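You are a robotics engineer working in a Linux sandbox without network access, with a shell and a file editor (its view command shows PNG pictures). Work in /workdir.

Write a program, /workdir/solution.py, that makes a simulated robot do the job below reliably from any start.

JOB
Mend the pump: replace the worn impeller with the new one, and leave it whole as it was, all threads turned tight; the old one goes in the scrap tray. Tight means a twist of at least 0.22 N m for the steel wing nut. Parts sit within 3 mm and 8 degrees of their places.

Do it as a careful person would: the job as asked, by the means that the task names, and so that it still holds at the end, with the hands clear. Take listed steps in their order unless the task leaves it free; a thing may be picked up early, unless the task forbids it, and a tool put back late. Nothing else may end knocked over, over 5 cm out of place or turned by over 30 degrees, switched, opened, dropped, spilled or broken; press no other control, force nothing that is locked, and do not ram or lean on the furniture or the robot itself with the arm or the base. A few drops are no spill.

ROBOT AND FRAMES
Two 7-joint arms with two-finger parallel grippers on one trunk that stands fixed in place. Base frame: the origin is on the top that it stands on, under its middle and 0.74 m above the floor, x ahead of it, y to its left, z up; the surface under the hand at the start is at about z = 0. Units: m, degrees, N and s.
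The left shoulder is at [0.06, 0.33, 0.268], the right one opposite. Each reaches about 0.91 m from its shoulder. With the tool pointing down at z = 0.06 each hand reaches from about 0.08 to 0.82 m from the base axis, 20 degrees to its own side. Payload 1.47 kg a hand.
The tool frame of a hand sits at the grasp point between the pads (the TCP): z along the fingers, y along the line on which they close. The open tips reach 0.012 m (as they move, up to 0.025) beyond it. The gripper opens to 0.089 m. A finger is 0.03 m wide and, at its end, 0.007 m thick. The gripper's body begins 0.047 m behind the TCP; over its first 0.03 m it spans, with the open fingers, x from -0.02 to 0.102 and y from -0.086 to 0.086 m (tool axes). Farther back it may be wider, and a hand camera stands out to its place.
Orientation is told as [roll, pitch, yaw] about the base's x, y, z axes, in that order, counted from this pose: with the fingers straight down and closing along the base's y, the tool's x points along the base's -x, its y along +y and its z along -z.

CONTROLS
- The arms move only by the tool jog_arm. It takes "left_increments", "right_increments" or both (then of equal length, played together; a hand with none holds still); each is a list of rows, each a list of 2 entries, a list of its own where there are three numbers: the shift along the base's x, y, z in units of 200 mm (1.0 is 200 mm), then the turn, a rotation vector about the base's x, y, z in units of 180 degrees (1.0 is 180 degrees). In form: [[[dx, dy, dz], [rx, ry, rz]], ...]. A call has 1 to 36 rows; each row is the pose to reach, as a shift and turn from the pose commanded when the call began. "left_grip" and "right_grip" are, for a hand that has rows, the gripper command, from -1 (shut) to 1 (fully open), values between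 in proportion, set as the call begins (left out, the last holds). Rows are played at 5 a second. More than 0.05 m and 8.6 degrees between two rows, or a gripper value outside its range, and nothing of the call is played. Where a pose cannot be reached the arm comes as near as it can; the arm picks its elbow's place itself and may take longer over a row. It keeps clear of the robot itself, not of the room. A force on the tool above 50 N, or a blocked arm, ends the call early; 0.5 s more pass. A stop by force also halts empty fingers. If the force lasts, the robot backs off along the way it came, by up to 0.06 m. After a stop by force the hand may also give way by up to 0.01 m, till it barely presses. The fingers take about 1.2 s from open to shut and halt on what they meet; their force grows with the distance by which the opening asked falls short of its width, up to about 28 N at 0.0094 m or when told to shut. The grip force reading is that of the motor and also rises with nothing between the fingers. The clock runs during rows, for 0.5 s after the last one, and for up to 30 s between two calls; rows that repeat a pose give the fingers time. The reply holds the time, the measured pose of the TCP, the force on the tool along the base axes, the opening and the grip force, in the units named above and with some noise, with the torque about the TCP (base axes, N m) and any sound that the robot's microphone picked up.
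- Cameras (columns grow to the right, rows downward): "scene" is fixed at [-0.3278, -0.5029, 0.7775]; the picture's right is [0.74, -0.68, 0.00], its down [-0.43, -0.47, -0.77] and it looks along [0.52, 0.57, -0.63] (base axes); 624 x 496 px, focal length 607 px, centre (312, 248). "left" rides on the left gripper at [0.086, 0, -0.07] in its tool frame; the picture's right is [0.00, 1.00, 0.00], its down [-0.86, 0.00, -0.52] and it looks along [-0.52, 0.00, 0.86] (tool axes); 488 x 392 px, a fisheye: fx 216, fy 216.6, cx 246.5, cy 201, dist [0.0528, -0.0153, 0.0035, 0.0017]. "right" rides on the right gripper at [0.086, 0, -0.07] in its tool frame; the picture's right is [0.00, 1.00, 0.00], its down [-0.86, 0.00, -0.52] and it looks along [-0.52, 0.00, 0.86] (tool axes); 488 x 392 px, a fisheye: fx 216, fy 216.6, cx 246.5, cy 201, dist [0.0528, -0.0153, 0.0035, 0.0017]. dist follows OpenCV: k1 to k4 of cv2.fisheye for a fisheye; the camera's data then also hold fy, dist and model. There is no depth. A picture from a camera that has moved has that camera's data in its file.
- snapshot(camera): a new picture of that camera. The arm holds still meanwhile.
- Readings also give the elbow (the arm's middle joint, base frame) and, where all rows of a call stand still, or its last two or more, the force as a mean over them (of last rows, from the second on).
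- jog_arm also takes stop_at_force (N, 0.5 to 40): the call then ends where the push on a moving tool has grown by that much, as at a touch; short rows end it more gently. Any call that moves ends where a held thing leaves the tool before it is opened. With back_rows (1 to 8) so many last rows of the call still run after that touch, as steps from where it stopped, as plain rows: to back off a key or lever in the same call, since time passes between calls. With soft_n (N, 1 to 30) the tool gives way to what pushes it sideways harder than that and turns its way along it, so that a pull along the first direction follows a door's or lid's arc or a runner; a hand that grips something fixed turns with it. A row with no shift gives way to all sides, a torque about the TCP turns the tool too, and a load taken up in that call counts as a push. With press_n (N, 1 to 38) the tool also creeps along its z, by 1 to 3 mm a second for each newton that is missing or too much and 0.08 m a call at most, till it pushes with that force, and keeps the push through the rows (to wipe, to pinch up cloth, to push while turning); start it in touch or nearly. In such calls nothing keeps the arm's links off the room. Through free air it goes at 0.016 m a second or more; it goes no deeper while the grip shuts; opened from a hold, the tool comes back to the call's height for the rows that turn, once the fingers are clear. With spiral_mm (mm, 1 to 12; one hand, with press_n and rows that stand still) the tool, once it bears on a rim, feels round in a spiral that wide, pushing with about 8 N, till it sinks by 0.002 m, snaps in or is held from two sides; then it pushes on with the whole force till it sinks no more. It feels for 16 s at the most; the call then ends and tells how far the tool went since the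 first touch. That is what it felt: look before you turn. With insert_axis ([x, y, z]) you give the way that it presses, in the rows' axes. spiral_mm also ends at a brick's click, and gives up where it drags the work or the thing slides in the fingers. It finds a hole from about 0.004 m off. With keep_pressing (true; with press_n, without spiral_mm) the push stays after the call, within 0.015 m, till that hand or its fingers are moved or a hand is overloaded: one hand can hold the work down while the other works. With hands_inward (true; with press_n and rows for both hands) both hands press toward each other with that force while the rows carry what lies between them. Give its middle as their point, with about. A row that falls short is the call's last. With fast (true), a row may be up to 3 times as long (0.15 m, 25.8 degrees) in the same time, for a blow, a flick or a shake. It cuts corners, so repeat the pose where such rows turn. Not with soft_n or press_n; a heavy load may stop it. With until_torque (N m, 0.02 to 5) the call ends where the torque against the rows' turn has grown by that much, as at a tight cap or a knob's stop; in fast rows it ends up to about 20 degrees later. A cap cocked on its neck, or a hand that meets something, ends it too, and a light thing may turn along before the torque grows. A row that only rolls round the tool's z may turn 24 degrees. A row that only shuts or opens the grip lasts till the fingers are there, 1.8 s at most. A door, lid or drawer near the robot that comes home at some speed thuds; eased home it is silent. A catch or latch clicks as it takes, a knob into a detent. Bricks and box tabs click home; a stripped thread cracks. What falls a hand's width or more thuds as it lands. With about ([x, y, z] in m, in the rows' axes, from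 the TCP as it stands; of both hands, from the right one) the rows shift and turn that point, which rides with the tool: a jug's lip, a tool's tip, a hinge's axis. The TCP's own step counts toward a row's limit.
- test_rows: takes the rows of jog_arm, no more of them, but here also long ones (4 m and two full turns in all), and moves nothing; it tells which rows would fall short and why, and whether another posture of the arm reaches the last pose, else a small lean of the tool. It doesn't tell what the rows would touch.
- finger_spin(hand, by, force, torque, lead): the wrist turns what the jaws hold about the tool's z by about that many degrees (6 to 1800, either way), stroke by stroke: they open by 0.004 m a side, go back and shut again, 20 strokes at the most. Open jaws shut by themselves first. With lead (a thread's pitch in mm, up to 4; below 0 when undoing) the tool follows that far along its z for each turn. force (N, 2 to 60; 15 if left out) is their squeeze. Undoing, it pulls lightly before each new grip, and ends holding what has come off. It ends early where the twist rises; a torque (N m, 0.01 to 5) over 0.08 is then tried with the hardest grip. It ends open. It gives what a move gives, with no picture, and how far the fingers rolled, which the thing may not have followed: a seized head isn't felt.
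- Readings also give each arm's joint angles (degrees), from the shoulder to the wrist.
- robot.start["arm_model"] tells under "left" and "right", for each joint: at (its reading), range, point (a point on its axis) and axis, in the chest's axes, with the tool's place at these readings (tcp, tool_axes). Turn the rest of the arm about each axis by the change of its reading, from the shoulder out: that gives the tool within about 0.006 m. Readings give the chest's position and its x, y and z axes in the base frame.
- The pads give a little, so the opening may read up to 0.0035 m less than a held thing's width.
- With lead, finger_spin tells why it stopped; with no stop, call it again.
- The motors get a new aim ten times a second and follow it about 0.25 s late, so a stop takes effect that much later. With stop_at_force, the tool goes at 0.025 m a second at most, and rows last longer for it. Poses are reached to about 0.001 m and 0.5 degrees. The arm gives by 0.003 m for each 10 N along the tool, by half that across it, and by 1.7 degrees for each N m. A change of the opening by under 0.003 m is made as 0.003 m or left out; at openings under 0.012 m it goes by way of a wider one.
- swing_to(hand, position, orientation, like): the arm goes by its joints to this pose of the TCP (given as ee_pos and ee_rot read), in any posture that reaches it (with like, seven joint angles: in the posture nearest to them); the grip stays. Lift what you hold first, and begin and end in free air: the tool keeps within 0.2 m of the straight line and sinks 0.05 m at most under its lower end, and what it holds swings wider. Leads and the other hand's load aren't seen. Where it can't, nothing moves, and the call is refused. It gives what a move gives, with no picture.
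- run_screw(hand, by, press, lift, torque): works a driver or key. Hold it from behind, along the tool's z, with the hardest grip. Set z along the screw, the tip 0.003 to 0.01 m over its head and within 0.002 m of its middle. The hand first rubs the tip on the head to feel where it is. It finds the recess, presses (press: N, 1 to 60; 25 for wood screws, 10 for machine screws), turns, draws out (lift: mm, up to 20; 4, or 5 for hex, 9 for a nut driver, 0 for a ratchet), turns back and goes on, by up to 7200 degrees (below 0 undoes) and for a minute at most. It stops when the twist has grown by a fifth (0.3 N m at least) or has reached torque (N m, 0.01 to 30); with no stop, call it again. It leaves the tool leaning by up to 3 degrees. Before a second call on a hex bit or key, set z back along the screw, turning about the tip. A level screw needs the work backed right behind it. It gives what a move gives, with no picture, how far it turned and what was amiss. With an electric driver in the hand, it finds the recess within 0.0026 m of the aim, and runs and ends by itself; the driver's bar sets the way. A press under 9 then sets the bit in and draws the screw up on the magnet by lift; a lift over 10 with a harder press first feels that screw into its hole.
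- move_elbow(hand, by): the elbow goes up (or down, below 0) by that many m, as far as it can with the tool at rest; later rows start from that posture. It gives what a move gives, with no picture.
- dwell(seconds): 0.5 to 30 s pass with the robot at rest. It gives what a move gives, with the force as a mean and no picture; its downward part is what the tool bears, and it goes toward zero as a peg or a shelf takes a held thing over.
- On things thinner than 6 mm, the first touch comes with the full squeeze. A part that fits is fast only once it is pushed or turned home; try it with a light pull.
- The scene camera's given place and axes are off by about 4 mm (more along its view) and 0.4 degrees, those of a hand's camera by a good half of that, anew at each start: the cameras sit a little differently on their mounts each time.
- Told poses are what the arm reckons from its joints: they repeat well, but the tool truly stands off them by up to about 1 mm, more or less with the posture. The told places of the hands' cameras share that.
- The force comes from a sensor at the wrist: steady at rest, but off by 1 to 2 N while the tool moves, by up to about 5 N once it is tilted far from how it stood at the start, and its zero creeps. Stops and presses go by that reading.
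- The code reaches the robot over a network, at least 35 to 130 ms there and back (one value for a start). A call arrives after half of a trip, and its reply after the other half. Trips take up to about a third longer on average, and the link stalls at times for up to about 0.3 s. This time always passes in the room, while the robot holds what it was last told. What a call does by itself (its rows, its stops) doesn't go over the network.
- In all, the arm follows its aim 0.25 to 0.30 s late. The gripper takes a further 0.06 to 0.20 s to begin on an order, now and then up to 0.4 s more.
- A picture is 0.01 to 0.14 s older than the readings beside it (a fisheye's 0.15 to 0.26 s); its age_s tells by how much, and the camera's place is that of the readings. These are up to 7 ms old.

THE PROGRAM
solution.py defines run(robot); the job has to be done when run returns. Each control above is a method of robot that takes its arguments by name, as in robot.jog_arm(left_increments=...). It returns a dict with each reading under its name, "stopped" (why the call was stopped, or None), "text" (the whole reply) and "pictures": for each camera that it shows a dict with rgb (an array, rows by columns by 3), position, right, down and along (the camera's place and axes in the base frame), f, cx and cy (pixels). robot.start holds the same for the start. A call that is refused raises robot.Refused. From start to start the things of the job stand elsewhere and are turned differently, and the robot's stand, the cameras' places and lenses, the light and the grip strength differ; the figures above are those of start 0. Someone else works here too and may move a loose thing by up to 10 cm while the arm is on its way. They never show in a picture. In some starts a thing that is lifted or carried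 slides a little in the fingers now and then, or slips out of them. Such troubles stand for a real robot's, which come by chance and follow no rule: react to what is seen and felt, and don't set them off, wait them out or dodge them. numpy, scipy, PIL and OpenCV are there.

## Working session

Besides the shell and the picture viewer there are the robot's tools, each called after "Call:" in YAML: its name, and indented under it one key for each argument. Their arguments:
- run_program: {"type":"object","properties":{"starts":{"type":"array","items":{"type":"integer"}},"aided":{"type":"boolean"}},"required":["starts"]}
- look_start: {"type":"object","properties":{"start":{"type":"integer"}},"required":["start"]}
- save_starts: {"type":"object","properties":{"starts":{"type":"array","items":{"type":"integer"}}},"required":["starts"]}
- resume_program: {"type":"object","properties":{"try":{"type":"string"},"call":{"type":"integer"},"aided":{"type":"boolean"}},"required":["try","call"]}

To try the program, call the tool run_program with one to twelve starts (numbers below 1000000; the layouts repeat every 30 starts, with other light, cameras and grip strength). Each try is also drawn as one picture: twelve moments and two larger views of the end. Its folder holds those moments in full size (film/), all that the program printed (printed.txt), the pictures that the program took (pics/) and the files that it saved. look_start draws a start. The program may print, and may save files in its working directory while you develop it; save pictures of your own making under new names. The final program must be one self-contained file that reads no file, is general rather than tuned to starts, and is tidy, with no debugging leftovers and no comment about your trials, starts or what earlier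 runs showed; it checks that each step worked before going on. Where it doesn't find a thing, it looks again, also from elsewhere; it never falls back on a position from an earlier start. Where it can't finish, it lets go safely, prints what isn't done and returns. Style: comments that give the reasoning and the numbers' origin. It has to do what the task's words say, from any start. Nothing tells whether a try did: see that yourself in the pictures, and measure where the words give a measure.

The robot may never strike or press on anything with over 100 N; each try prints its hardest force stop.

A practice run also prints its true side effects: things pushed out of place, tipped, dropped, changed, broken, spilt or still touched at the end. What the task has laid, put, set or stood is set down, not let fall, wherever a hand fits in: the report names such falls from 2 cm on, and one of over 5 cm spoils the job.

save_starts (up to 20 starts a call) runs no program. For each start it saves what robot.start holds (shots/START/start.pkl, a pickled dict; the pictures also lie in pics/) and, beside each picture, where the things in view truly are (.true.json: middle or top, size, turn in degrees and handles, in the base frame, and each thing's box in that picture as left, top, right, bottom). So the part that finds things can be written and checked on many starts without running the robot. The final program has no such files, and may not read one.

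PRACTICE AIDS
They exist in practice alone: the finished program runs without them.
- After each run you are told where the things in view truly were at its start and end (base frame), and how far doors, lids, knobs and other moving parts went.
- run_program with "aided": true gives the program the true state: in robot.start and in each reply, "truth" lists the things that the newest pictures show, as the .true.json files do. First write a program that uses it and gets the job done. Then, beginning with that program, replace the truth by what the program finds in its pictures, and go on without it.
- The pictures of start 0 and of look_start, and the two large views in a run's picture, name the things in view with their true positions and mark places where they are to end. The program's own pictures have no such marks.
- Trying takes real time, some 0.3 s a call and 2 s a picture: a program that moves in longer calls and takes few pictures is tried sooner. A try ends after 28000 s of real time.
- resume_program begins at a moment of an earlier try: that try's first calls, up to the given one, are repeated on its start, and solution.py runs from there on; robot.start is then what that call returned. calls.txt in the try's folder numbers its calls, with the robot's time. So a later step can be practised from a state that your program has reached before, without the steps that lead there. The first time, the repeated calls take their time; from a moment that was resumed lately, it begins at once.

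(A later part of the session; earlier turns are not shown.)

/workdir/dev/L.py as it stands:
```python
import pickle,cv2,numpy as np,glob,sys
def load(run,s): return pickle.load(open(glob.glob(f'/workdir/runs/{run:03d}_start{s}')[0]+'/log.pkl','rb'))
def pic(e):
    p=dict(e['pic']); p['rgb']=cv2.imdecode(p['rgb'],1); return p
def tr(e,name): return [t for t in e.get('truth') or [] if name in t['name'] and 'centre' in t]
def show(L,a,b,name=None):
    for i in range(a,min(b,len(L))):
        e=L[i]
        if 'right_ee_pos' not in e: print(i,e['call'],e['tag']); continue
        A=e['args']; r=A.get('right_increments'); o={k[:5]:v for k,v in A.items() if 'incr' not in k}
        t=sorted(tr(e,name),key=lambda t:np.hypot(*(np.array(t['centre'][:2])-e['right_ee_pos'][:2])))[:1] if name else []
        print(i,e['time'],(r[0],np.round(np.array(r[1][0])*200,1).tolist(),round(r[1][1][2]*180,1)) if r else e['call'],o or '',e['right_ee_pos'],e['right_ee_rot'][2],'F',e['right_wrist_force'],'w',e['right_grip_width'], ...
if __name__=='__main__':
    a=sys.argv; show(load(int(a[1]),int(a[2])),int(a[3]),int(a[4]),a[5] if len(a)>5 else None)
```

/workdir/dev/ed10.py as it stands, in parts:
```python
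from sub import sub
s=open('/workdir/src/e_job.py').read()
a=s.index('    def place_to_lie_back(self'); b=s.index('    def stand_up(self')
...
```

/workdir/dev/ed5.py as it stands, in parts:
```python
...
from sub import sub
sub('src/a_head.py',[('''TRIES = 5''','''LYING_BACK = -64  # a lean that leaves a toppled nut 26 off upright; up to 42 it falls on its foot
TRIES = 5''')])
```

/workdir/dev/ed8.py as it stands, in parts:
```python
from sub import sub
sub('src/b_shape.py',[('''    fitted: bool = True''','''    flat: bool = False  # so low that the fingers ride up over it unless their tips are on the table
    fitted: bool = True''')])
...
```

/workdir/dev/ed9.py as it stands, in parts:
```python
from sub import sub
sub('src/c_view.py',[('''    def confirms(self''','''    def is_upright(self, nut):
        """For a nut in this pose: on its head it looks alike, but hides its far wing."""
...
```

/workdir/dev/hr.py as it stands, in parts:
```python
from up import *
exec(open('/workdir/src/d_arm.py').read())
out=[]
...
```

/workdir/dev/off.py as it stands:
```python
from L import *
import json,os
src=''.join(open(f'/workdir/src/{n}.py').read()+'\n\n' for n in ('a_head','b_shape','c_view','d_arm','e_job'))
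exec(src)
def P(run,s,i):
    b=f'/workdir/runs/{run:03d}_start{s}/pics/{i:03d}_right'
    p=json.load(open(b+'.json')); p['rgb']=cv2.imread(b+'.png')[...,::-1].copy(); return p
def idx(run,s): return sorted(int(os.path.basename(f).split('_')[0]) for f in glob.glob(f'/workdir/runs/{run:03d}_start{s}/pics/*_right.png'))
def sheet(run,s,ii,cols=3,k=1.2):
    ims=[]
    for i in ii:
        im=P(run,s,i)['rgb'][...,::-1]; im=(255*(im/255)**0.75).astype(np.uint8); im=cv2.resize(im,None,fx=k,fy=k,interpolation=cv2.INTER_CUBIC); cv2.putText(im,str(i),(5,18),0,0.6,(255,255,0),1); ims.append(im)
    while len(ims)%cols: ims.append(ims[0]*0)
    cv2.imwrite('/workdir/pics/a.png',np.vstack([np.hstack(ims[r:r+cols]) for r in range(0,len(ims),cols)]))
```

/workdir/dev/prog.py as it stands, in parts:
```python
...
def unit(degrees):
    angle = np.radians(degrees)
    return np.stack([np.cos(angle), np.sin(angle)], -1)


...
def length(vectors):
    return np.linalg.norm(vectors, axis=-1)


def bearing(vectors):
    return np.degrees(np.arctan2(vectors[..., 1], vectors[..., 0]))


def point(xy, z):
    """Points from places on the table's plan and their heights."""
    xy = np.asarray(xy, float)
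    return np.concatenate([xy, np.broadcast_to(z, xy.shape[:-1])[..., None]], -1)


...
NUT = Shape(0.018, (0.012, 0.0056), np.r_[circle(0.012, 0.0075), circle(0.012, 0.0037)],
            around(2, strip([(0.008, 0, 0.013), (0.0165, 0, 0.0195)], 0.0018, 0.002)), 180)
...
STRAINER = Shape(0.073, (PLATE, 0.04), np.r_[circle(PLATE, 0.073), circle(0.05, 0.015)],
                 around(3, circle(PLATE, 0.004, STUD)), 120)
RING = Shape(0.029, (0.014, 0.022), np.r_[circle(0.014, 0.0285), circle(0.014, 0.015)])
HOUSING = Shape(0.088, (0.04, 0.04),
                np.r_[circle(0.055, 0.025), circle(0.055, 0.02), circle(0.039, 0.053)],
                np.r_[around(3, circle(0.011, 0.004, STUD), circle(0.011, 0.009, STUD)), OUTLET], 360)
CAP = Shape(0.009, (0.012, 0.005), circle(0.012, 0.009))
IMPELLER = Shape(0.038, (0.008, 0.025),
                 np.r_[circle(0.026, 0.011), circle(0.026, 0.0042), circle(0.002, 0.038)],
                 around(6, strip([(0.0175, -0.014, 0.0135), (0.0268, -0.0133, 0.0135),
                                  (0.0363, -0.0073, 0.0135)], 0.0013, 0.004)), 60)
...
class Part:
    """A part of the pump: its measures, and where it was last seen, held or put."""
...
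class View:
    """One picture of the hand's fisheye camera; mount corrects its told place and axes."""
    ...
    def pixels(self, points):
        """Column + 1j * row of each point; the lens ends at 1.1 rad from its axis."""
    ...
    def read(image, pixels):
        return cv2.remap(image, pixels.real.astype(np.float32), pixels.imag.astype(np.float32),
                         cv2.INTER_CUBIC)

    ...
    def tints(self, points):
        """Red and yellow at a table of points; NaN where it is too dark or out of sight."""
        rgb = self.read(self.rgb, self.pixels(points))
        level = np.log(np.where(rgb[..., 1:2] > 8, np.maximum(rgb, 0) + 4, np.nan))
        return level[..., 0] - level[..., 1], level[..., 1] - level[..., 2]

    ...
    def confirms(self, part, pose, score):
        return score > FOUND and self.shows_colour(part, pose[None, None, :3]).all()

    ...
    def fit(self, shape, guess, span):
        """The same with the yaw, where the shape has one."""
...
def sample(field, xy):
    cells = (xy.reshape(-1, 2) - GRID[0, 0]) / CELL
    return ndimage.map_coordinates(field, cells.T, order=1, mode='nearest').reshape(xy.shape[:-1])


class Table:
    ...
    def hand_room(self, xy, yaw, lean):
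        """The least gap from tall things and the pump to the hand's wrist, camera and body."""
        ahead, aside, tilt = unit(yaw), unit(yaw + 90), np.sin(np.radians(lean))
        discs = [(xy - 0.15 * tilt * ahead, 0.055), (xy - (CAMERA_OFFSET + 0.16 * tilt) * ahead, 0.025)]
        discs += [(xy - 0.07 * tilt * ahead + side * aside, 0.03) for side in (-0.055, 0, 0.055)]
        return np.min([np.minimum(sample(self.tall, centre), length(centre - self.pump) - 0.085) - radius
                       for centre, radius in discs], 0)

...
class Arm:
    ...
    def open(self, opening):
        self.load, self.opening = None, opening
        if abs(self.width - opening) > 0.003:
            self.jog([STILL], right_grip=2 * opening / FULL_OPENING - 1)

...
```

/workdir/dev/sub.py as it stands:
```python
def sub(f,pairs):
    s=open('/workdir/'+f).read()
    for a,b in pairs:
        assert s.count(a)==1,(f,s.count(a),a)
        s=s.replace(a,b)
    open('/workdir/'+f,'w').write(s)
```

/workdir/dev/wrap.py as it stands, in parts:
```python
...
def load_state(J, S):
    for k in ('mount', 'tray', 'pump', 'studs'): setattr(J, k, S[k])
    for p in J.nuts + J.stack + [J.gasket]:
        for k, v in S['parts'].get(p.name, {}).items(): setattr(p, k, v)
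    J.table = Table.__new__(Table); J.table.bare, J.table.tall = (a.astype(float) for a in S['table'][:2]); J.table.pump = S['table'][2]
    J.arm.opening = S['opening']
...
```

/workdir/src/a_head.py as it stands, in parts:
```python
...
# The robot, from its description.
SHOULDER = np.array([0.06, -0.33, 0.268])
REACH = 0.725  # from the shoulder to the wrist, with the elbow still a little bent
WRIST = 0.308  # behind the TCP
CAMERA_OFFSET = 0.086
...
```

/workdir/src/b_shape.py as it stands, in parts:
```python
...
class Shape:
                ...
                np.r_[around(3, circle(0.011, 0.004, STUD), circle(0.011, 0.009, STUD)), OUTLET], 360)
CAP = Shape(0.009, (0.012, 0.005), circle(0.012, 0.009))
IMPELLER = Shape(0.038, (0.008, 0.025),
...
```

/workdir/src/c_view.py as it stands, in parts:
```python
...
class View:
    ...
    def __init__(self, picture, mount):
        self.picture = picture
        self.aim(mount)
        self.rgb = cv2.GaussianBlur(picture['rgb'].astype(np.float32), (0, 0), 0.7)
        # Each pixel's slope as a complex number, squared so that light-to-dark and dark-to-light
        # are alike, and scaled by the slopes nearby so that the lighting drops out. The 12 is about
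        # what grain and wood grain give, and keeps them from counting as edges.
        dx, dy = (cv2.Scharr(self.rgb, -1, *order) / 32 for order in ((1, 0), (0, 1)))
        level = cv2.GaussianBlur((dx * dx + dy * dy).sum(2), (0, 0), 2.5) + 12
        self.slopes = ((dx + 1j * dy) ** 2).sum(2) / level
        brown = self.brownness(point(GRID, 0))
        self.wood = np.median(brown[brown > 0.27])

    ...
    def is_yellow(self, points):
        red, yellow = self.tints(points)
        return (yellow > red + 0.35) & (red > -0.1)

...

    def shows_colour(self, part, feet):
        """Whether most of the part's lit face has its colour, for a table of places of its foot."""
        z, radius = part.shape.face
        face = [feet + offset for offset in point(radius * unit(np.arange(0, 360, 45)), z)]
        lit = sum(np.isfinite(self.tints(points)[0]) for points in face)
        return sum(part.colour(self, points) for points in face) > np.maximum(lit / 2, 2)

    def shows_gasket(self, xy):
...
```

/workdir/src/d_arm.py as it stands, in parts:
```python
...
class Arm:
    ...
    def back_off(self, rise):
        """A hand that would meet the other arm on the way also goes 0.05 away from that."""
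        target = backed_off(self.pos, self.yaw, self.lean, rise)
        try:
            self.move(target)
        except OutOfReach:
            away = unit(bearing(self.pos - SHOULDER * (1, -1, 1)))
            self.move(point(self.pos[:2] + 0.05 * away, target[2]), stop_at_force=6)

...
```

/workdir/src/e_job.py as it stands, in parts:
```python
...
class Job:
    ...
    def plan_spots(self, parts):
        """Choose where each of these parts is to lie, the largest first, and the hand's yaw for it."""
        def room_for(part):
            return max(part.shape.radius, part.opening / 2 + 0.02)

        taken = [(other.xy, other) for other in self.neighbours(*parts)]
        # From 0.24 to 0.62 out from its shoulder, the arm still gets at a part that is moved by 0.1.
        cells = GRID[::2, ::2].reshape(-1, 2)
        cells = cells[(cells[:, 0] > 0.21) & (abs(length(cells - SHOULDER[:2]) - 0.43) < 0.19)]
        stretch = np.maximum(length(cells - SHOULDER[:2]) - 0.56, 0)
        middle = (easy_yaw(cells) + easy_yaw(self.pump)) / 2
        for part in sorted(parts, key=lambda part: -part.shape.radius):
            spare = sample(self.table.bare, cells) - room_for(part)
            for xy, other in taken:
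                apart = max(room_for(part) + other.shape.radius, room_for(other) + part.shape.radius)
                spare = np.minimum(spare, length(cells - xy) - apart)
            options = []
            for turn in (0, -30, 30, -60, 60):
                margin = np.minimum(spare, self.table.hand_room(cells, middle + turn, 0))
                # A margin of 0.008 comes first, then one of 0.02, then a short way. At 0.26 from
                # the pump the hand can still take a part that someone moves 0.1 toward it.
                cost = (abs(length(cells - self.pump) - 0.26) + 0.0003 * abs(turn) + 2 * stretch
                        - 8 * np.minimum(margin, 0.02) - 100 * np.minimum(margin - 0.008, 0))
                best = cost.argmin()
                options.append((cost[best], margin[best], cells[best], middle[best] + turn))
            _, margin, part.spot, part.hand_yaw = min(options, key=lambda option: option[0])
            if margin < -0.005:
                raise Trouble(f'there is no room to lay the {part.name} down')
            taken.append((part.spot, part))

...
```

View /workdir/runs/054_start90/film.png

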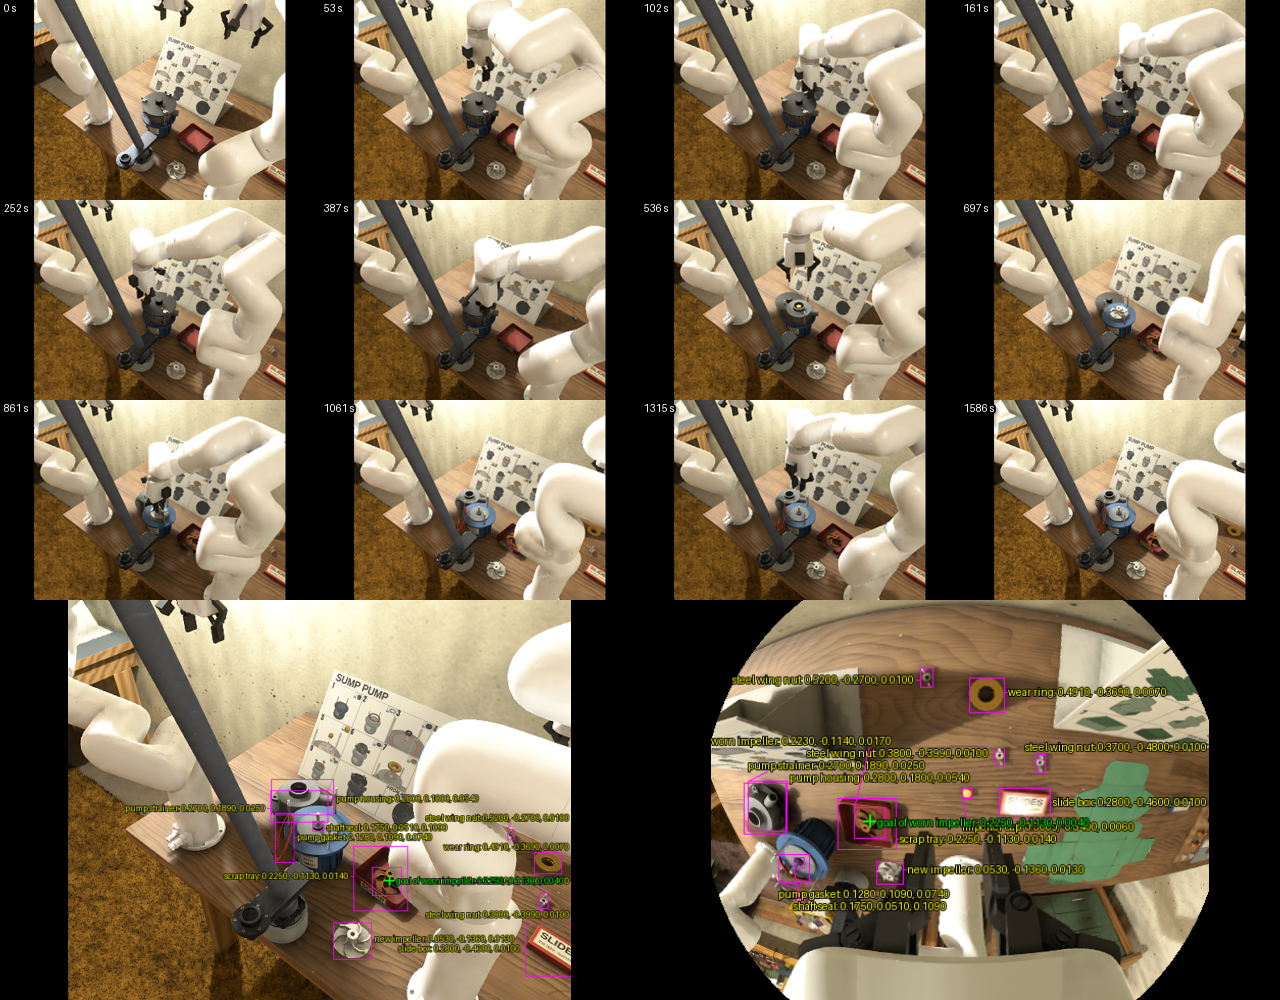

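View /workdir/runs/054_start94/film.png

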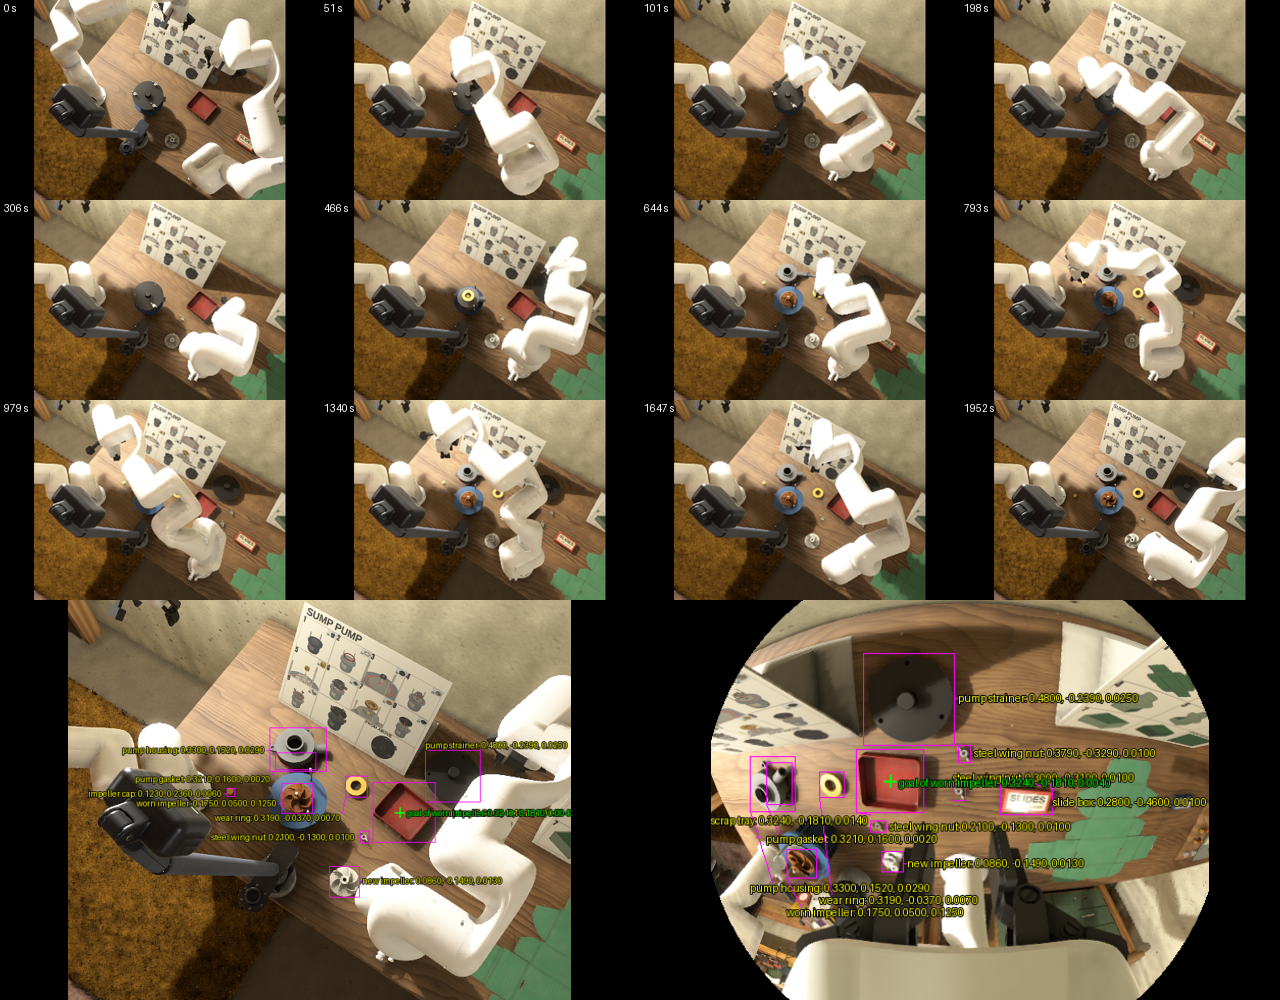

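```bash
cd /workdir/dev; python - <<'E'
from off import *
ii=idx(54,94); print(len(ii))
for i in ii[28:62]:
    p=P(54,94,i); print(i,np.round(p['position'],3),np.round(bearing(np.array(p['along']))),np.round(p['along'][2],2),end=' | ')
    if i%2: print()
E
grep -c test_rows ../runs/054_start94/calls.txt; grep -n snapshot ../runs/054_start94/calls.txt | sed -n 28,62p | awk '{printf "%s:%s ", $1,$2}'
```

```text
229
588 [0.295 0.248 0.395] -175.0 -0.86 | 593 [0.233 0.322 0.158] -106.0 -0.85 | 
599 [0.314 0.067 0.156] -86.0 -0.85 | 
606 [0.349 0.064 0.158] -106.0 -0.85 | 667 [ 0.505 -0.33   0.4  ] 180.0 -0.86 | 
672 [0.293 0.023 0.156] -65.0 -0.86 | 679 [0.31  0.027 0.157] -86.0 -0.85 | 
685 [0.298 0.006 0.157] -66.0 -0.85 | 
690 [ 0.466 -0.217  0.401] -100.0 -0.86 | 695 [0.293 0.021 0.157] -65.0 -0.86 | 
703 [ 0.393 -0.113  0.158] 134.0 -0.86 | 
709 [ 0.249 -0.05   0.399] -125.0 -0.86 | 
713 [0.279 0.281 0.401] -109.0 -0.85 | 
718 [0.233 0.323 0.157] -105.0 -0.86 | 776 [ 0.485 -0.275  0.401] -140.0 -0.86 | 781 [0.293 0.021 0.158] -66.0 -0.86 | 
786 [ 0.407 -0.225  0.4  ] -60.0 -0.86 | 790 [ 0.192 -0.035  0.401] -85.0 -0.86 | 820 [-0.108  0.168  0.124] -66.0 -0.62 | 828 [-0.052  0.26   0.364] -56.0 -0.71 | 833 [ 0.505 -0.331  0.401] -179.0 -0.86 | 
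837 [ 0.466 -0.216  0.401] -100.0 -0.86 | 
842 [0.2   0.131 0.33 ] -107.0 -0.85 | 850 [0.353 0.237 0.274] -112.0 -0.86 | 857 [0.234 0.322 0.157] -106.0 -0.86 | 
861 [0.231 0.322 0.396] -105.0 -0.86 | 
865 [0.234 0.323 0.157] -106.0 -0.85 | 
870 [0.14  0.289 0.396] -35.0 -0.86 | 875 [0.232 0.322 0.156] -106.0 -0.86 | 
973 [0.294 0.248 0.395] -174.0 -0.86 | 
979 [0.234 0.322 0.156] -106.0 -0.85 | 
985 [0.317 0.067 0.157] -86.0 -0.85 | 
993 [ 0.349 -0.098  0.157] 114.0 -0.86 | 
998 [ 0.505 -0.33   0.401] -179.0 -0.85 | 944
540:540:587.2 545:545:593.2 551:551:607.7 557:557:621.4 618:618:630.0 623:623:637.8 629:629:643.8 635:635:649.9 640:640:654.9 645:645:660.1 653:653:672.1 658:658:678.7 662:662:682.6 667:667:687.0 725:725:697.6 730:730:704.6 735:735:710.4 739:739:714.1 768:768:722.3 776:776:727.7 781:781:733.0 785:785:737.0 790:790:746.6 797:797:753.4 804:804:760.6 808:808:763.8 812:812:767.2 817:817:772.7 822:822:778.7 920:920:788.5 925:925:794.5 931:931:801.6 939:939:813.4 944:944:818.9 949:949:826.4 
```

```bash
cd /workdir/dev; python - <<'E'
from off import *
ii=idx(54,94)
for i in ii[18:29]:
    p=P(54,94,i); print(i,np.round(p['position'],3),np.round(bearing(np.array(p['along']))),np.round(p['along'][2],2))
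sheet(54,94,[ii[22],ii[23],ii[24],ii[25],588,593],3,1.0)
E
```

```text
341 [0.174 0.135 0.33 ] -90.0 -0.85
359 [0.317 0.047 0.178] -89.0 -0.85
365 [0.209 0.128 0.331] -113.0 -0.86
382 [0.353 0.238 0.274] -112.0 -0.86
388 [0.198 0.132 0.331] -106.0 -0.85
407 [0.233 0.323 0.157] -106.0 -0.86
411 [0.233 0.321 0.396] -105.0 -0.86
415 [0.233 0.323 0.157] -105.0 -0.86
532 [0.14  0.288 0.396] -34.0 -0.86
538 [0.233 0.323 0.158] -106.0 -0.86
588 [0.295 0.248 0.395] -175.0 -0.86
```

View /workdir/pics/a.png

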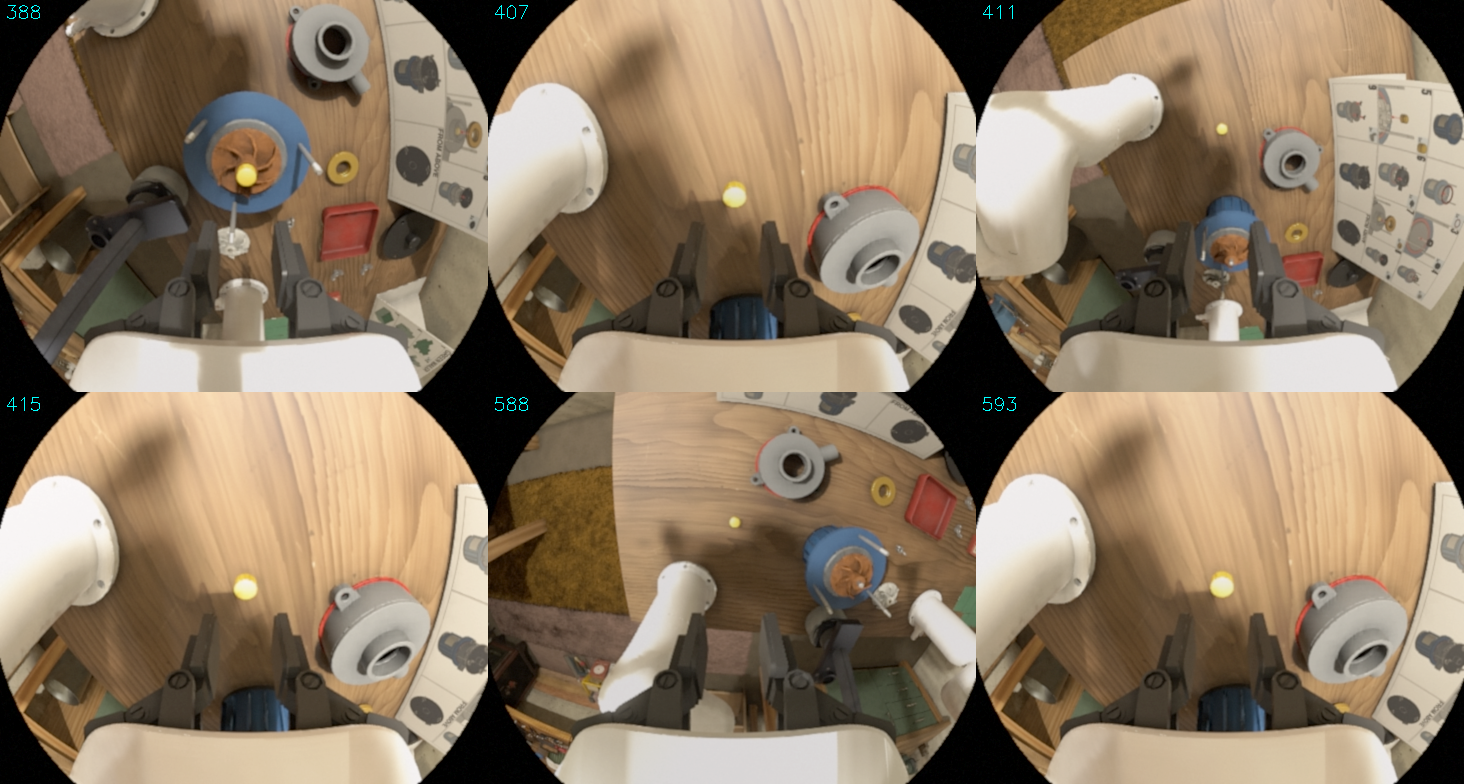

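```bash
cd /workdir/dev; python - <<'E'
from off import *
cap=Part('cap',CAP,View.is_yellow,0.139)
for i in (388,407,411,415,538,588,593):
    v=View(P(54,94,i),np.zeros(6))
    g=np.r_[0.175,0.05,0.139,0] if i==388 else np.r_[0.21,0.24,0,0]
    pose,s=v.fit(CAP,g,0.015)
    pts=(pose[:3]+point(0.005*unit(np.arange(0,360,45)),0.012))[None]
    r,y=v.tints(pts)
    print(i,np.round(pose,4),round(s,2),v.confirms(cap,pose,s),'wood',round(float(v.wood),2)); print('   ',np.round(v.read(v.rgb,v.pixels(pts))[0][::2]).astype(int).tolist(),np.round(r[0],2),np.round(y[0],2))
v=View(P(54,94,407),np.zeros(6)); print(v.rgb[100:180:20,200:340:40].astype(int).tolist())
E
```

```text
388 [0.1746 0.0518 0.139  0.    ] 2.01 True wood 0.39
    [[228, 212, 92], [229, 220, 121], [228, 202, 75], [227, 193, 61]] [0.07 0.04 0.04 0.07 0.12 0.15 0.16 0.12] [0.81 0.6  0.58 0.8  0.96 1.03 1.11 1.01]
407 [0.21   0.2422 0.     0.    ] 2.45 False wood 0.36
    [[219, 216, 175], [220, 217, 196], [219, 213, 128], [219, 214, 122]] [0.01 0.02 0.02 0.02 0.03 0.04 0.02 0.02] [0.21 0.1  0.1  0.22 0.5  0.62 0.55 0.38]
411 [0.2098 0.2425 0.     0.    ] 2.59 True wood 0.37
    [[230, 220, 129], [234, 224, 156], [227, 214, 110], [227, 211, 96]] [0.05 0.04 0.04 0.04 0.06 0.07 0.07 0.06] [0.52 0.36 0.35 0.5  0.65 0.75 0.77 0.68]
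415 [0.2101 0.2425 0.     0.    ] 2.43 False wood 0.36
    [[243, 239, 196], [243, 239, 216], [243, 234, 140], [243, 236, 134]] [0.02 0.02 0.02 0.02 0.04 0.05 0.03 0.01] [0.2  0.1  0.1  0.21 0.5  0.64 0.55 0.37]
538 [0.2098 0.2424 0.     0.    ] 2.45 False wood 0.36
    [[232, 228, 184], [231, 227, 206], [231, 226, 147], [231, 226, 130]] [0.02 0.02 0.02 0.01 0.02 0.04 0.02 0.02] [0.21 0.1  0.1  0.19 0.42 0.6  0.54 0.38]
588 [0.2115 0.2416 0.     0.    ] 2.62 True wood 0.39
    [[215, 202, 116], [215, 207, 136], [211, 196, 91], [209, 188, 76]] [0.06 0.04 0.04 0.05 0.07 0.1  0.11 0.09] [0.54 0.35 0.41 0.58 0.75 0.86 0.87 0.76]
593 [0.2098 0.2423 0.     0.    ] 2.49 False wood 0.36
    [[230, 226, 183], [230, 227, 204], [230, 224, 132], [230, 225, 133]] [0.02 0.02 0.02 0.02 0.03 0.04 0.02 0.02] [0.21 0.1  0.1  0.22 0.51 0.6  0.51 0.37]
[[[198, 154, 109], [207, 163, 116], [195, 152, 109], [208, 164, 117]], [[198, 153, 106], [208, 164, 114], [187, 144, 100], [187, 143, 99]], [[181, 138, 93], [199, 153, 104], [168, 128, 87], [189, 142, 95]], [[153, 116, 75], [192, 146, 98], [191, 146, 98], [196, 148, 98]]]
```

```bash
cd /workdir/dev; cat > glare.py <<'E'
from off import *
parts={'impeller cap':Part('c',CAP,View.is_yellow,0),'wear ring':Part('r',RING,View.is_yellow,0),'worn impeller':Part('w',IMPELLER,View.is_rusty,0),'new impeller':Part('n',IMPELLER,View.is_grey,0),'housing':Part('h',HOUSING,View.is_grey,0),'strainer':Part('s',STRAINER,View.is_grey,0),'nut':Part('n',NUT,View.is_grey,0)}
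def counts(v,part,pose,r=None):
    z,r0=part.shape.face; pts=(pose[:3]+point((r or r0)*unit(np.arange(0,360,45)),z))[None]
    m=part.colour(v,pts)[0]; g=(v.read(v.rgb,v.pixels(pts))[0].min(1)>0.65*v.rgb.max()); lit=np.isfinite(v.tints(pts)[0][0])
    return int(m.sum()),int((lit&~m&~g).sum()),int((lit&~m&g).sum())
from collections import Counter
C={}
for d in sorted(glob.glob('/workdir/runs/04[36]_start*')+glob.glob('/workdir/runs/037_start*')):
    if not os.path.exists(d+'/log.pkl'): continue
    L=pickle.load(open(d+'/log.pkl','rb')); seen=Counter()
    for i,e in enumerate(L):
        for name,pose,s,ok in e.get('fits',[]):
            name='nut' if 'nut' in name else name
            if name not in parts or s<1.2: continue
            seen[name]+=1
            if seen[name]>6: continue
            v=View(pic(e),e['mount'])
            for r in ((0.005,0.0065,0.0075) if 'cap' in name else (None,)):
                C.setdefault((name,r),Counter())[counts(v,parts[name],pose,r)]+=1
for k in C: print(k,sum(C[k].values()),sorted(C[k].items())[:7])
for i in (407,411,415,588):
    v=View(P(54,94,i),np.zeros(6)); pose,s=v.fit(CAP,np.r_[0.21,0.24,0,0],0.015)
    print(i,[counts(v,parts['impeller cap'],pose,r) for r in (0.005,0.0065,0.0075)])
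E
time python glare.py
```

```text
('strainer', None) 144 [((7, 1, 0), 2), ((8, 0, 0), 142)]
('nut', None) 141 [((8, 0, 0), 141)]
('wear ring', None) 94 [((8, 0, 0), 94)]
('housing', None) 93 [((8, 0, 0), 93)]
('impeller cap', 0.005) 94 [((6, 0, 2), 1), ((7, 0, 1), 1), ((8, 0, 0), 92)]
('impeller cap', 0.0065) 94 [((6, 0, 2), 2), ((7, 0, 1), 5), ((8, 0, 0), 87)]
('impeller cap', 0.0075) 94 [((6, 0, 2), 2), ((7, 0, 1), 5), ((8, 0, 0), 87)]
('worn impeller', None) 50 [((6, 0, 0), 1), ((6, 1, 0), 1), ((7, 0, 0), 18), ((7, 1, 0), 2), ((8, 0, 0), 28)]
('new impeller', None) 60 [((8, 0, 0), 60)]
407 [(4, 0, 4), (4, 0, 4), (4, 0, 4)]
411 [(6, 0, 2), (6, 2, 0), (6, 2, 0)]
415 [(4, 0, 4), (4, 0, 4), (4, 0, 4)]
588 [(7, 0, 1), (6, 1, 1), (6, 2, 0)]
real	0m20.796s
user	0m19.542s
sys	0m1.247s
```

```bash
cd /workdir/dev; python - <<'E'
from off import *
ii=idx(54,90)
for i in ii[16:56]:
    p=P(54,90,i); print(i,np.round(p['position'],2),end=' | ')
E
ls ../runs/054_start90/film
```

```text
319 [0.2  0.13 0.33] | 335 [0.3  0.27 0.25] | 341 [0.25 0.1  0.33] | 357 [ 0.56 -0.32  0.18] | 364 [0.24 0.11 0.33] | 379 [ 0.43 -0.19  0.27] | 386 [0.18 0.14 0.33] | 403 [ 0.44 -0.34  0.16] | 410 [0.23 0.12 0.33] | 418 [ 0.28 -0.05  0.35] | 427 [ 0.27 -0.05  0.35] | 431 [ 0.27 -0.05  0.2 ] | 436 [0.2  0.13 0.33] | 442 [ 0.07 -0.05  0.2 ] | 463 [0.2  0.13 0.33] | 471 [ 0.44 -0.34  0.16] | 492 [0.2  0.13 0.33] | 500 [ 0.43 -0.19  0.27] | 517 [0.2  0.13 0.33] | 524 [ 0.46 -0.27  0.2 ] | 528 [ 0.47 -0.29  0.2 ] | 536 [0.3  0.27 0.25] | 543 [0.15 0.14 0.33] | 560 [0.33 0.25 0.3 ] | 567 [0.24 0.1  0.33] | 584 [ 0.37 -0.29  0.16] | 589 [0.19 0.14 0.33] | 605 [ 0.07 -0.05  0.2 ] | 613 [ 0.47 -0.29  0.2 ] | 629 [0.2  0.13 0.34] | 633 [0.11 0.1  0.34] | 637 [0.26 0.06 0.34] | 640 [0.2  0.13 0.33] | 643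 [0.12 0.11 0.33] | 646 [0.26 0.07 0.33] | 650 [0.2  0.13 0.33] | 655 [0.2  0.13 0.34] | 659 [0.11 0.1  0.34] | 664 [0.26 0.06 0.34] | 669 [ 0.5  -0.33  0.4 ] | 00_0s.png
01_53s.png
02_102s.png
03_161s.png
04_252s.png
05_387s.png
06_536s.png
07_697s.png
08_861s.png
09_1061s.png
10_1315s.png
11_1586s.png
```

```bash
cd /workdir/dev; python - <<'E'
from off import *
sheet(54,90,[364,379,500,524,613,629],3,1.0)
E
sed -n 565,592p ../runs/054_start90/calls.txt | tr '\n' ' '; grep -n snapshot ../runs/054_start90/calls.txt | sed -n 36,44p | tr '\n' ' '
```

```text
565 899.0 s jog_arm 566 901.3 s jog_arm 567 904.0 s jog_arm 568 905.4 s jog_arm 569 906.3 s jog_arm 570 906.4 s test_rows 571 908.2 s jog_arm 572 909.3 s dwell 573 909.4 s snapshot 574 909.6 s test_rows 575 912.2 s jog_arm 576 913.3 s dwell 577 913.4 s snapshot 578 913.6 s test_rows 579 918.0 s jog_arm 580 919.1 s dwell 581 919.2 s snapshot 582 928.8 s jog_arm 583 929.9 s dwell 584 930.0 s snapshot 585 932.5 s jog_arm 586 933.6 s dwell 587 933.7 s snapshot 588 937.7 s jog_arm 589 938.8 s dwell 590 938.9 s snapshot 591 943.6 s jog_arm 592 945.9 s jog_arm 476:476 769.9 s snapshot 483:483 778.9 s snapshot 490:490 786.1 s snapshot 507:507 814.8 s snapshot 513:513 821.8 s snapshot 530:530 846.5 s snapshot 535:535 853.7 s snapshot 550:550 879.8 s snapshot 558:558 890.1 s snapshot 
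```

View /workdir/pics/a.png

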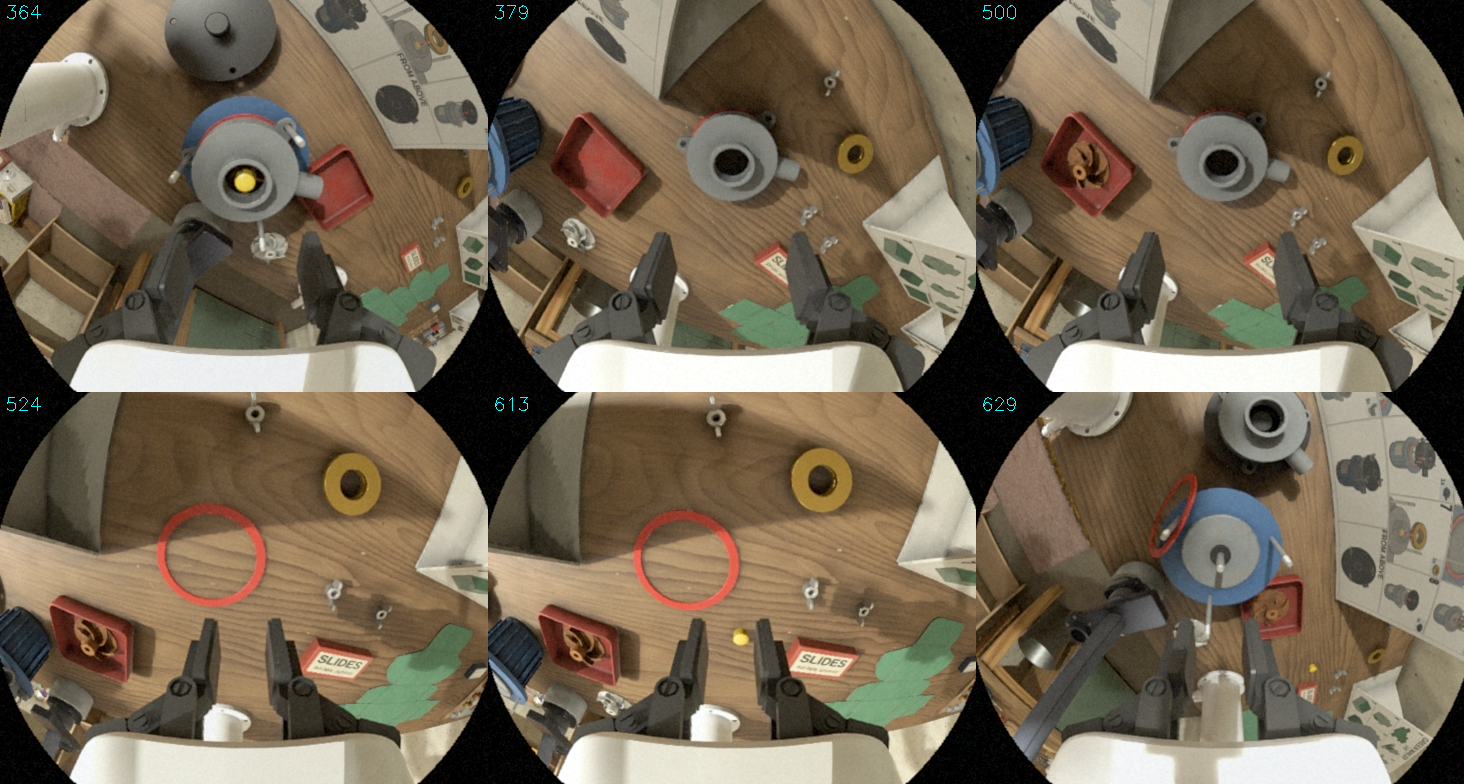

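```bash
cd /workdir; sed -n 555,572p runs/054_start90/calls.txt | tr '\n' ' '; echo; cat runs/054_start90/pics/629_right.json | head -c 600; echo; grep -l "gasket" runs/0[234]*/steps.txt | while read f; do grep -q "put on the gasket" $f && echo $f; done; ls runs/054_start90/pics | sed -n '/^6[12]/p' | tr '\n' ' '
```

```text
555 887.7 s move_elbow 556 888.9 s jog_arm 557 890.0 s dwell 558 890.1 s snapshot 559 891.3 s jog_arm 560 893.8 s jog_arm 561 894.6 s jog_arm 562 895.5 s jog_arm 563 896.4 s jog_arm 564 897.6 s jog_arm 565 899.0 s jog_arm 566 901.3 s jog_arm 567 904.0 s jog_arm 568 905.4 s jog_arm 569 906.3 s jog_arm 570 906.4 s test_rows 571 908.2 s jog_arm 572 909.3 s dwell 
{"position": [0.1998, 0.1349, 0.34], "right": [0.9568, -0.2911, 0.003], "down": [-0.2507, -0.819, 0.5162], "along": [-0.1478, -0.4946, -0.8565], "f": 216.0, "cx": 246.5, "cy": 201.0, "fy": 216.6, "dist": [0.0528, -0.0153, 0.0035, 0.0017], "model": "fisheye", "age_s": 0.232}
runs/026_start17/steps.txt
runs/032_start29/steps.txt
runs/037_start46/steps.txt
613_right.json 613_right.png 629_right.json 629_right.png 
```

```bash
cd /workdir/dev; python - <<'E'
from sub import sub
sub('src/c_view.py',[
('''    def shows_colour(self, part, feet):
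        """Whether most of the part's lit face has its colour, for a table of places of its foot."""
        z, radius = part.shape.face
        face = [feet + offset for offset in point(radius * unit(np.arange(0, 360, 45)), z)]
        lit = sum(np.isfinite(self.tints(points)[0]) for points in face)
        return sum(part.colour(self, points) for points in face) > np.maximum(lit / 2, 2)
''','''    def is_telling(self, points):
        """Neither black nor in glare, which burns any colour out to white."""
        rgb = self.read(self.rgb, self.pixels(points))
        return (rgb[..., 1] > 8) & (rgb.min(-1) < 0.65 * self.white)

    def shows_colour(self, part, feet):
        """Whether most of the part's face has its colour, for a table of places of its foot."""
        z, radius = part.shape.face
        face = [feet + offset for offset in point(radius * unit(np.arange(0, 360, 45)), z)]
        right = np.array([part.colour(self, points) for points in face])
        wrong = ~right & [self.is_telling(points) for points in face]
        return right.sum(0) > np.maximum(wrong.sum(0), 2)
'''),
("""        # Each pixel's slope as a complex""","""        self.white = self.rgb.max()
        # Each pixel's slope as a complex"""),
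])
E
cat > glare2.py <<'E'
from off import *
from collections import Counter
def counts(v,pose,z,r):
    pts=(pose[:3]+point(r*unit(np.arange(0,360,45)),z))[None]
    m=v.is_yellow(pts)[0]; return int(m.sum()),int((~m&v.is_telling(pts)[0]).sum())
opts=[(0.012,0.005),(0.008,0.005),(0.008,0.007),(0.006,0.007),(0.009,0.008)]
C={o:Counter() for o in opts}; views=[]
for d in sorted(glob.glob('/workdir/runs/04[36]_start*')+glob.glob('/workdir/runs/037_start*')):
    if not os.path.exists(d+'/log.pkl'): continue
    L=pickle.load(open(d+'/log.pkl','rb'))
    for i,e in enumerate(L):
        for name,pose,s,ok in e.get('fits',[]):
            if 'cap' in name and s>1.2: views.append((View(pic(e),e['mount']),pose))
for i in (407,411,415,588):
    v=View(P(54,94,i),np.zeros(6)); views.append((v,v.fit(CAP,np.r_[0.21,0.24,0,0],0.015)[0]))
for v,pose in views:
    for o in opts: C[o][counts(v,pose,*o)]+=1
for o in opts: print(o,sorted(C[o].items())[:7])
E
python glare2.py
```

```text
(0.012, 0.005) [((4, 0), 2), ((6, 0), 2), ((7, 0), 2), ((8, 0), 94)]
(0.008, 0.005) [((2, 0), 2), ((6, 0), 4), ((6, 1), 1), ((7, 0), 1), ((8, 0), 92)]
(0.008, 0.007) [((3, 3), 2), ((6, 0), 1), ((6, 2), 2), ((7, 0), 1), ((8, 0), 94)]
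(0.006, 0.007) [((5, 0), 2), ((6, 0), 1), ((6, 2), 2), ((7, 0), 4), ((8, 0), 91)]
(0.009, 0.008) [((6, 0), 1), ((6, 2), 4), ((7, 0), 1), ((8, 0), 94)]
```

```bash
cd /workdir/dev; cat > glare3.py <<'E'
from off import *
from collections import Counter
def ok(v,pose,z,r):
    part=Part('c',replace(CAP,face=(z,r)),View.is_yellow,0)
    return bool(v.shows_colour(part,pose[None,None,:3]).all())
opts=[(0.012,0.005),(0.01,0.007),(0.009,0.008),(0.01,0.0075)]
C={o:Counter() for o in opts}; N=Counter()
def add(v,g):
    if abs(v.pixels(g[:3])-(246+201j))>230: return
    pose,s=v.fit(CAP,g,0.004)
    if s<1.0: return
    d=round(float(length(v.eye-g[:3])),1); N[d]+=1
    for o in opts: C[o][d]+=ok(v,pose,*o)
for d in sorted(glob.glob('/workdir/runs/04[36]_start*')):
    if not os.path.exists(d+'/log.pkl'): continue
    L=pickle.load(open(d+'/log.pkl','rb')); g=None
    for i,e in enumerate(L):
        for name,pose,s,k in e.get('fits',[]):
            if 'cap' in name and k: g=pose if pose[2]<0.05 else None
        if g is not None and 'pic' in e and 'mount' in e: add(View(pic(e),e['mount']),g)
for i in idx(54,94)[23:80]: add(View(P(54,94,i),np.zeros(6)),np.r_[0.21,0.2423,0,0])
print(sorted(N.items()))
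for o in opts: print(o,sorted(C[o].items()))
E
time python glare3.py
```

```text
[(0.2, 41), (0.3, 8), (0.4, 29), (0.5, 6), (0.6, 9), (0.7, 4), (0.8, 3)]
(0.012, 0.005) [(0.2, 41), (0.3, 8), (0.4, 29), (0.5, 6), (0.6, 9), (0.7, 4), (0.8, 0)]
(0.01, 0.007) [(0.2, 41), (0.3, 8), (0.4, 29), (0.5, 6), (0.6, 9), (0.7, 4), (0.8, 0)]
(0.009, 0.008) [(0.2, 41), (0.3, 8), (0.4, 29), (0.5, 6), (0.6, 9), (0.7, 4), (0.8, 0)]
(0.01, 0.0075) [(0.2, 41), (0.3, 8), (0.4, 29), (0.5, 6), (0.6, 9), (0.7, 4), (0.8, 0)]
real	0m5.681s
user	0m5.599s
sys	0m0.268s
```

```bash
cd /workdir/dev; cat > spots.py <<'E'
from off import *
exec(open('wrap.py').read())
class R: start={}
out={}
for d in sorted(glob.glob('/workdir/runs/0[345]*_start*/states.pkl'))[::-1]:
    s=int(d.split('start')[1].split('/')[0])%30
    if s in out: continue
    S=pickle.load(open(d,'rb')); ks=[k for k in sorted(S) if S[k]['table'] and S[k]['parts']['first wing nut']['fitted'] and S[k]['parts']['first wing nut']['spot'] is None]
    if not ks: continue
    J=Job(R); load_state(J,S[ks[0]]); ps=J.nuts+J.covers
    try: J.plan_spots(ps)
    except Trouble as t: print(s,t)
    out[s]=[(p.spot,float(sample(J.table.bare,p.spot))-p.shape.radius,float(J.table.hand_room(p.spot,p.hand_yaw,0))) for p in ps]
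for s in sorted(out):
    d=[length(x[0]-[0.06,0.33]) for x in out[s]]
    print(s,'small %.2f large %.2f'%(min(d[:3]+[d[4],d[6]]),min(d[3],d[5])),'bare %.3f room %.3f'%(min(x[1] for x in out[s]),min(x[2] for x in out[s])),end=' | ' if s%2==0 else '\n')
E
python spots.py; python - <<'E'
from sub import sub
sub('src/b_shape.py',[("CAP = Shape(0.009, (0.012, 0.005),","CAP = Shape(0.009, (0.009, 0.008),")])
sub('src/a_head.py',[("SHOULDER = np.array([0.06, -0.33, 0.268])\n","SHOULDER = np.array([0.06, -0.33, 0.268])\nLEFT_SHOULDER = SHOULDER * (1, -1, 1)\n")])
sub('src/d_arm.py',[("self.pos - SHOULDER * (1, -1, 1)","self.pos - LEFT_SHOULDER")])
sub('src/e_job.py',[
("""        # From 0.24 to 0.62 out from its shoulder, the arm still gets at a part that is moved by 0.1.
""","""        # From 0.24 to 0.62 out from its shoulder, and as far from the foot of the left arm, the hand
        # still gets at a part that is moved by 0.1.
"""),
("""        stretch = np.maximum(length(cells - SHOULDER[:2]) - 0.56, 0)
""","""        strain = (np.maximum(length(cells - SHOULDER[:2]) - 0.56, 0)
                  + np.maximum(0.24 - length(cells - LEFT_SHOULDER[:2]), 0))
"""),
("2 * stretch","2 * strain")])
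E
echo; echo after; python spots.py
```

```text
0 small 0.74 large 0.25 bare 0.026 room 0.010 | 1 small 0.69 large 0.20 bare 0.022 room 0.018
2 small 0.48 large 0.22 bare 0.021 room 0.010 | 3 small 0.70 large 0.28 bare 0.019 room 0.016
4 small 0.40 large 0.29 bare 0.022 room 0.009 | 5 small 0.68 large 0.18 bare 0.019 room 0.020
6 small 0.66 large 0.18 bare 0.010 room 0.023 | 7 small 0.46 large 0.18 bare 0.021 room 0.008
8 small 0.46 large 0.20 bare 0.020 room 0.008 | 9 small 0.50 large 0.19 bare 0.022 room 0.010
10 small 0.45 large 0.19 bare 0.020 room 0.008 | 11 small 0.16 large 0.31 bare 0.023 room 0.010
12 small 0.46 large 0.23 bare 0.022 room 0.008 | 13 small 0.67 large 0.60 bare 0.022 room 0.010
14 small 0.45 large 0.17 bare 0.022 room 0.014 | 15 small 0.68 large 0.21 bare 0.022 room 0.022
16 small 0.46 large 0.23 bare 0.022 room 0.008 | 17 small 0.45 large 0.22 bare 0.022 room 0.014
18 small 0.76 large 0.23 bare 0.021 room 0.021 | 19 small 0.49 large 0.27 bare 0.020 room 0.015
20 small 0.67 large 0.19 bare 0.019 room 0.022 | 21 small 0.51 large 0.19 bare 0.022 room 0.020
22 small 0.51 large 0.23 bare 0.014 room 0.011 | 23 small 0.17 large 0.30 bare 0.021 room 0.012
24 small 0.52 large 0.19 bare 0.022 room 0.009 | 25 small 0.16 large 0.29 bare 0.025 room 0.020
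26 small 0.77 large 0.28 bare 0.019 room 0.015 | 27 small 0.47 large 0.23 bare 0.021 room 0.015
28 small 0.46 large 0.63 bare 0.020 room 0.009 | 29 small 0.67 large 0.20 bare 0.020 room 0.019

after
0 small 0.74 large 0.25 bare 0.026 room 0.010 | 1 small 0.69 large 0.20 bare 0.022 room 0.018
2 small 0.48 large 0.24 bare 0.021 room 0.010 | 3 small 0.70 large 0.28 bare 0.019 room 0.016
4 small 0.40 large 0.29 bare 0.022 room 0.009 | 5 small 0.21 large 0.65 bare 0.019 room 0.019
6 small 0.20 large 0.49 bare 0.010 room 0.008 | 7 small 0.46 large 0.20 bare 0.020 room 0.009
8 small 0.46 large 0.22 bare 0.018 room 0.008 | 9 small 0.50 large 0.23 bare 0.022 room 0.010
10 small 0.21 large 0.59 bare 0.019 room 0.008 | 11 small 0.16 large 0.31 bare 0.023 room 0.010
12 small 0.46 large 0.24 bare 0.023 room 0.008 | 13 small 0.67 large 0.60 bare 0.022 room 0.010
14 small 0.20 large 0.59 bare 0.028 room 0.014 | 15 small 0.70 large 0.23 bare 0.021 room 0.017
16 small 0.46 large 0.24 bare 0.024 room 0.008 | 17 small 0.45 large 0.23 bare 0.022 room 0.014
18 small 0.76 large 0.23 bare 0.021 room 0.021 | 19 small 0.49 large 0.27 bare 0.020 room 0.015
20 small 0.19 large 0.56 bare 0.023 room 0.022 | 21 small 0.51 large 0.24 bare 0.020 room 0.020
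22 small 0.51 large 0.23 bare 0.014 room 0.011 | 23 small 0.44 large 0.30 bare 0.021 room 0.012
24 small 0.52 large 0.23 bare 0.022 room 0.009 | 25 small 0.69 large 0.29 bare 0.025 room 0.017
26 small 0.77 large 0.28 bare 0.019 room 0.015 | 27 small 0.47 large 0.24 bare 0.022 room 0.015
28 small 0.46 large 0.63 bare 0.020 room 0.009 | 29 small 0.22 large 0.60 bare 0.021 room 0.017
```

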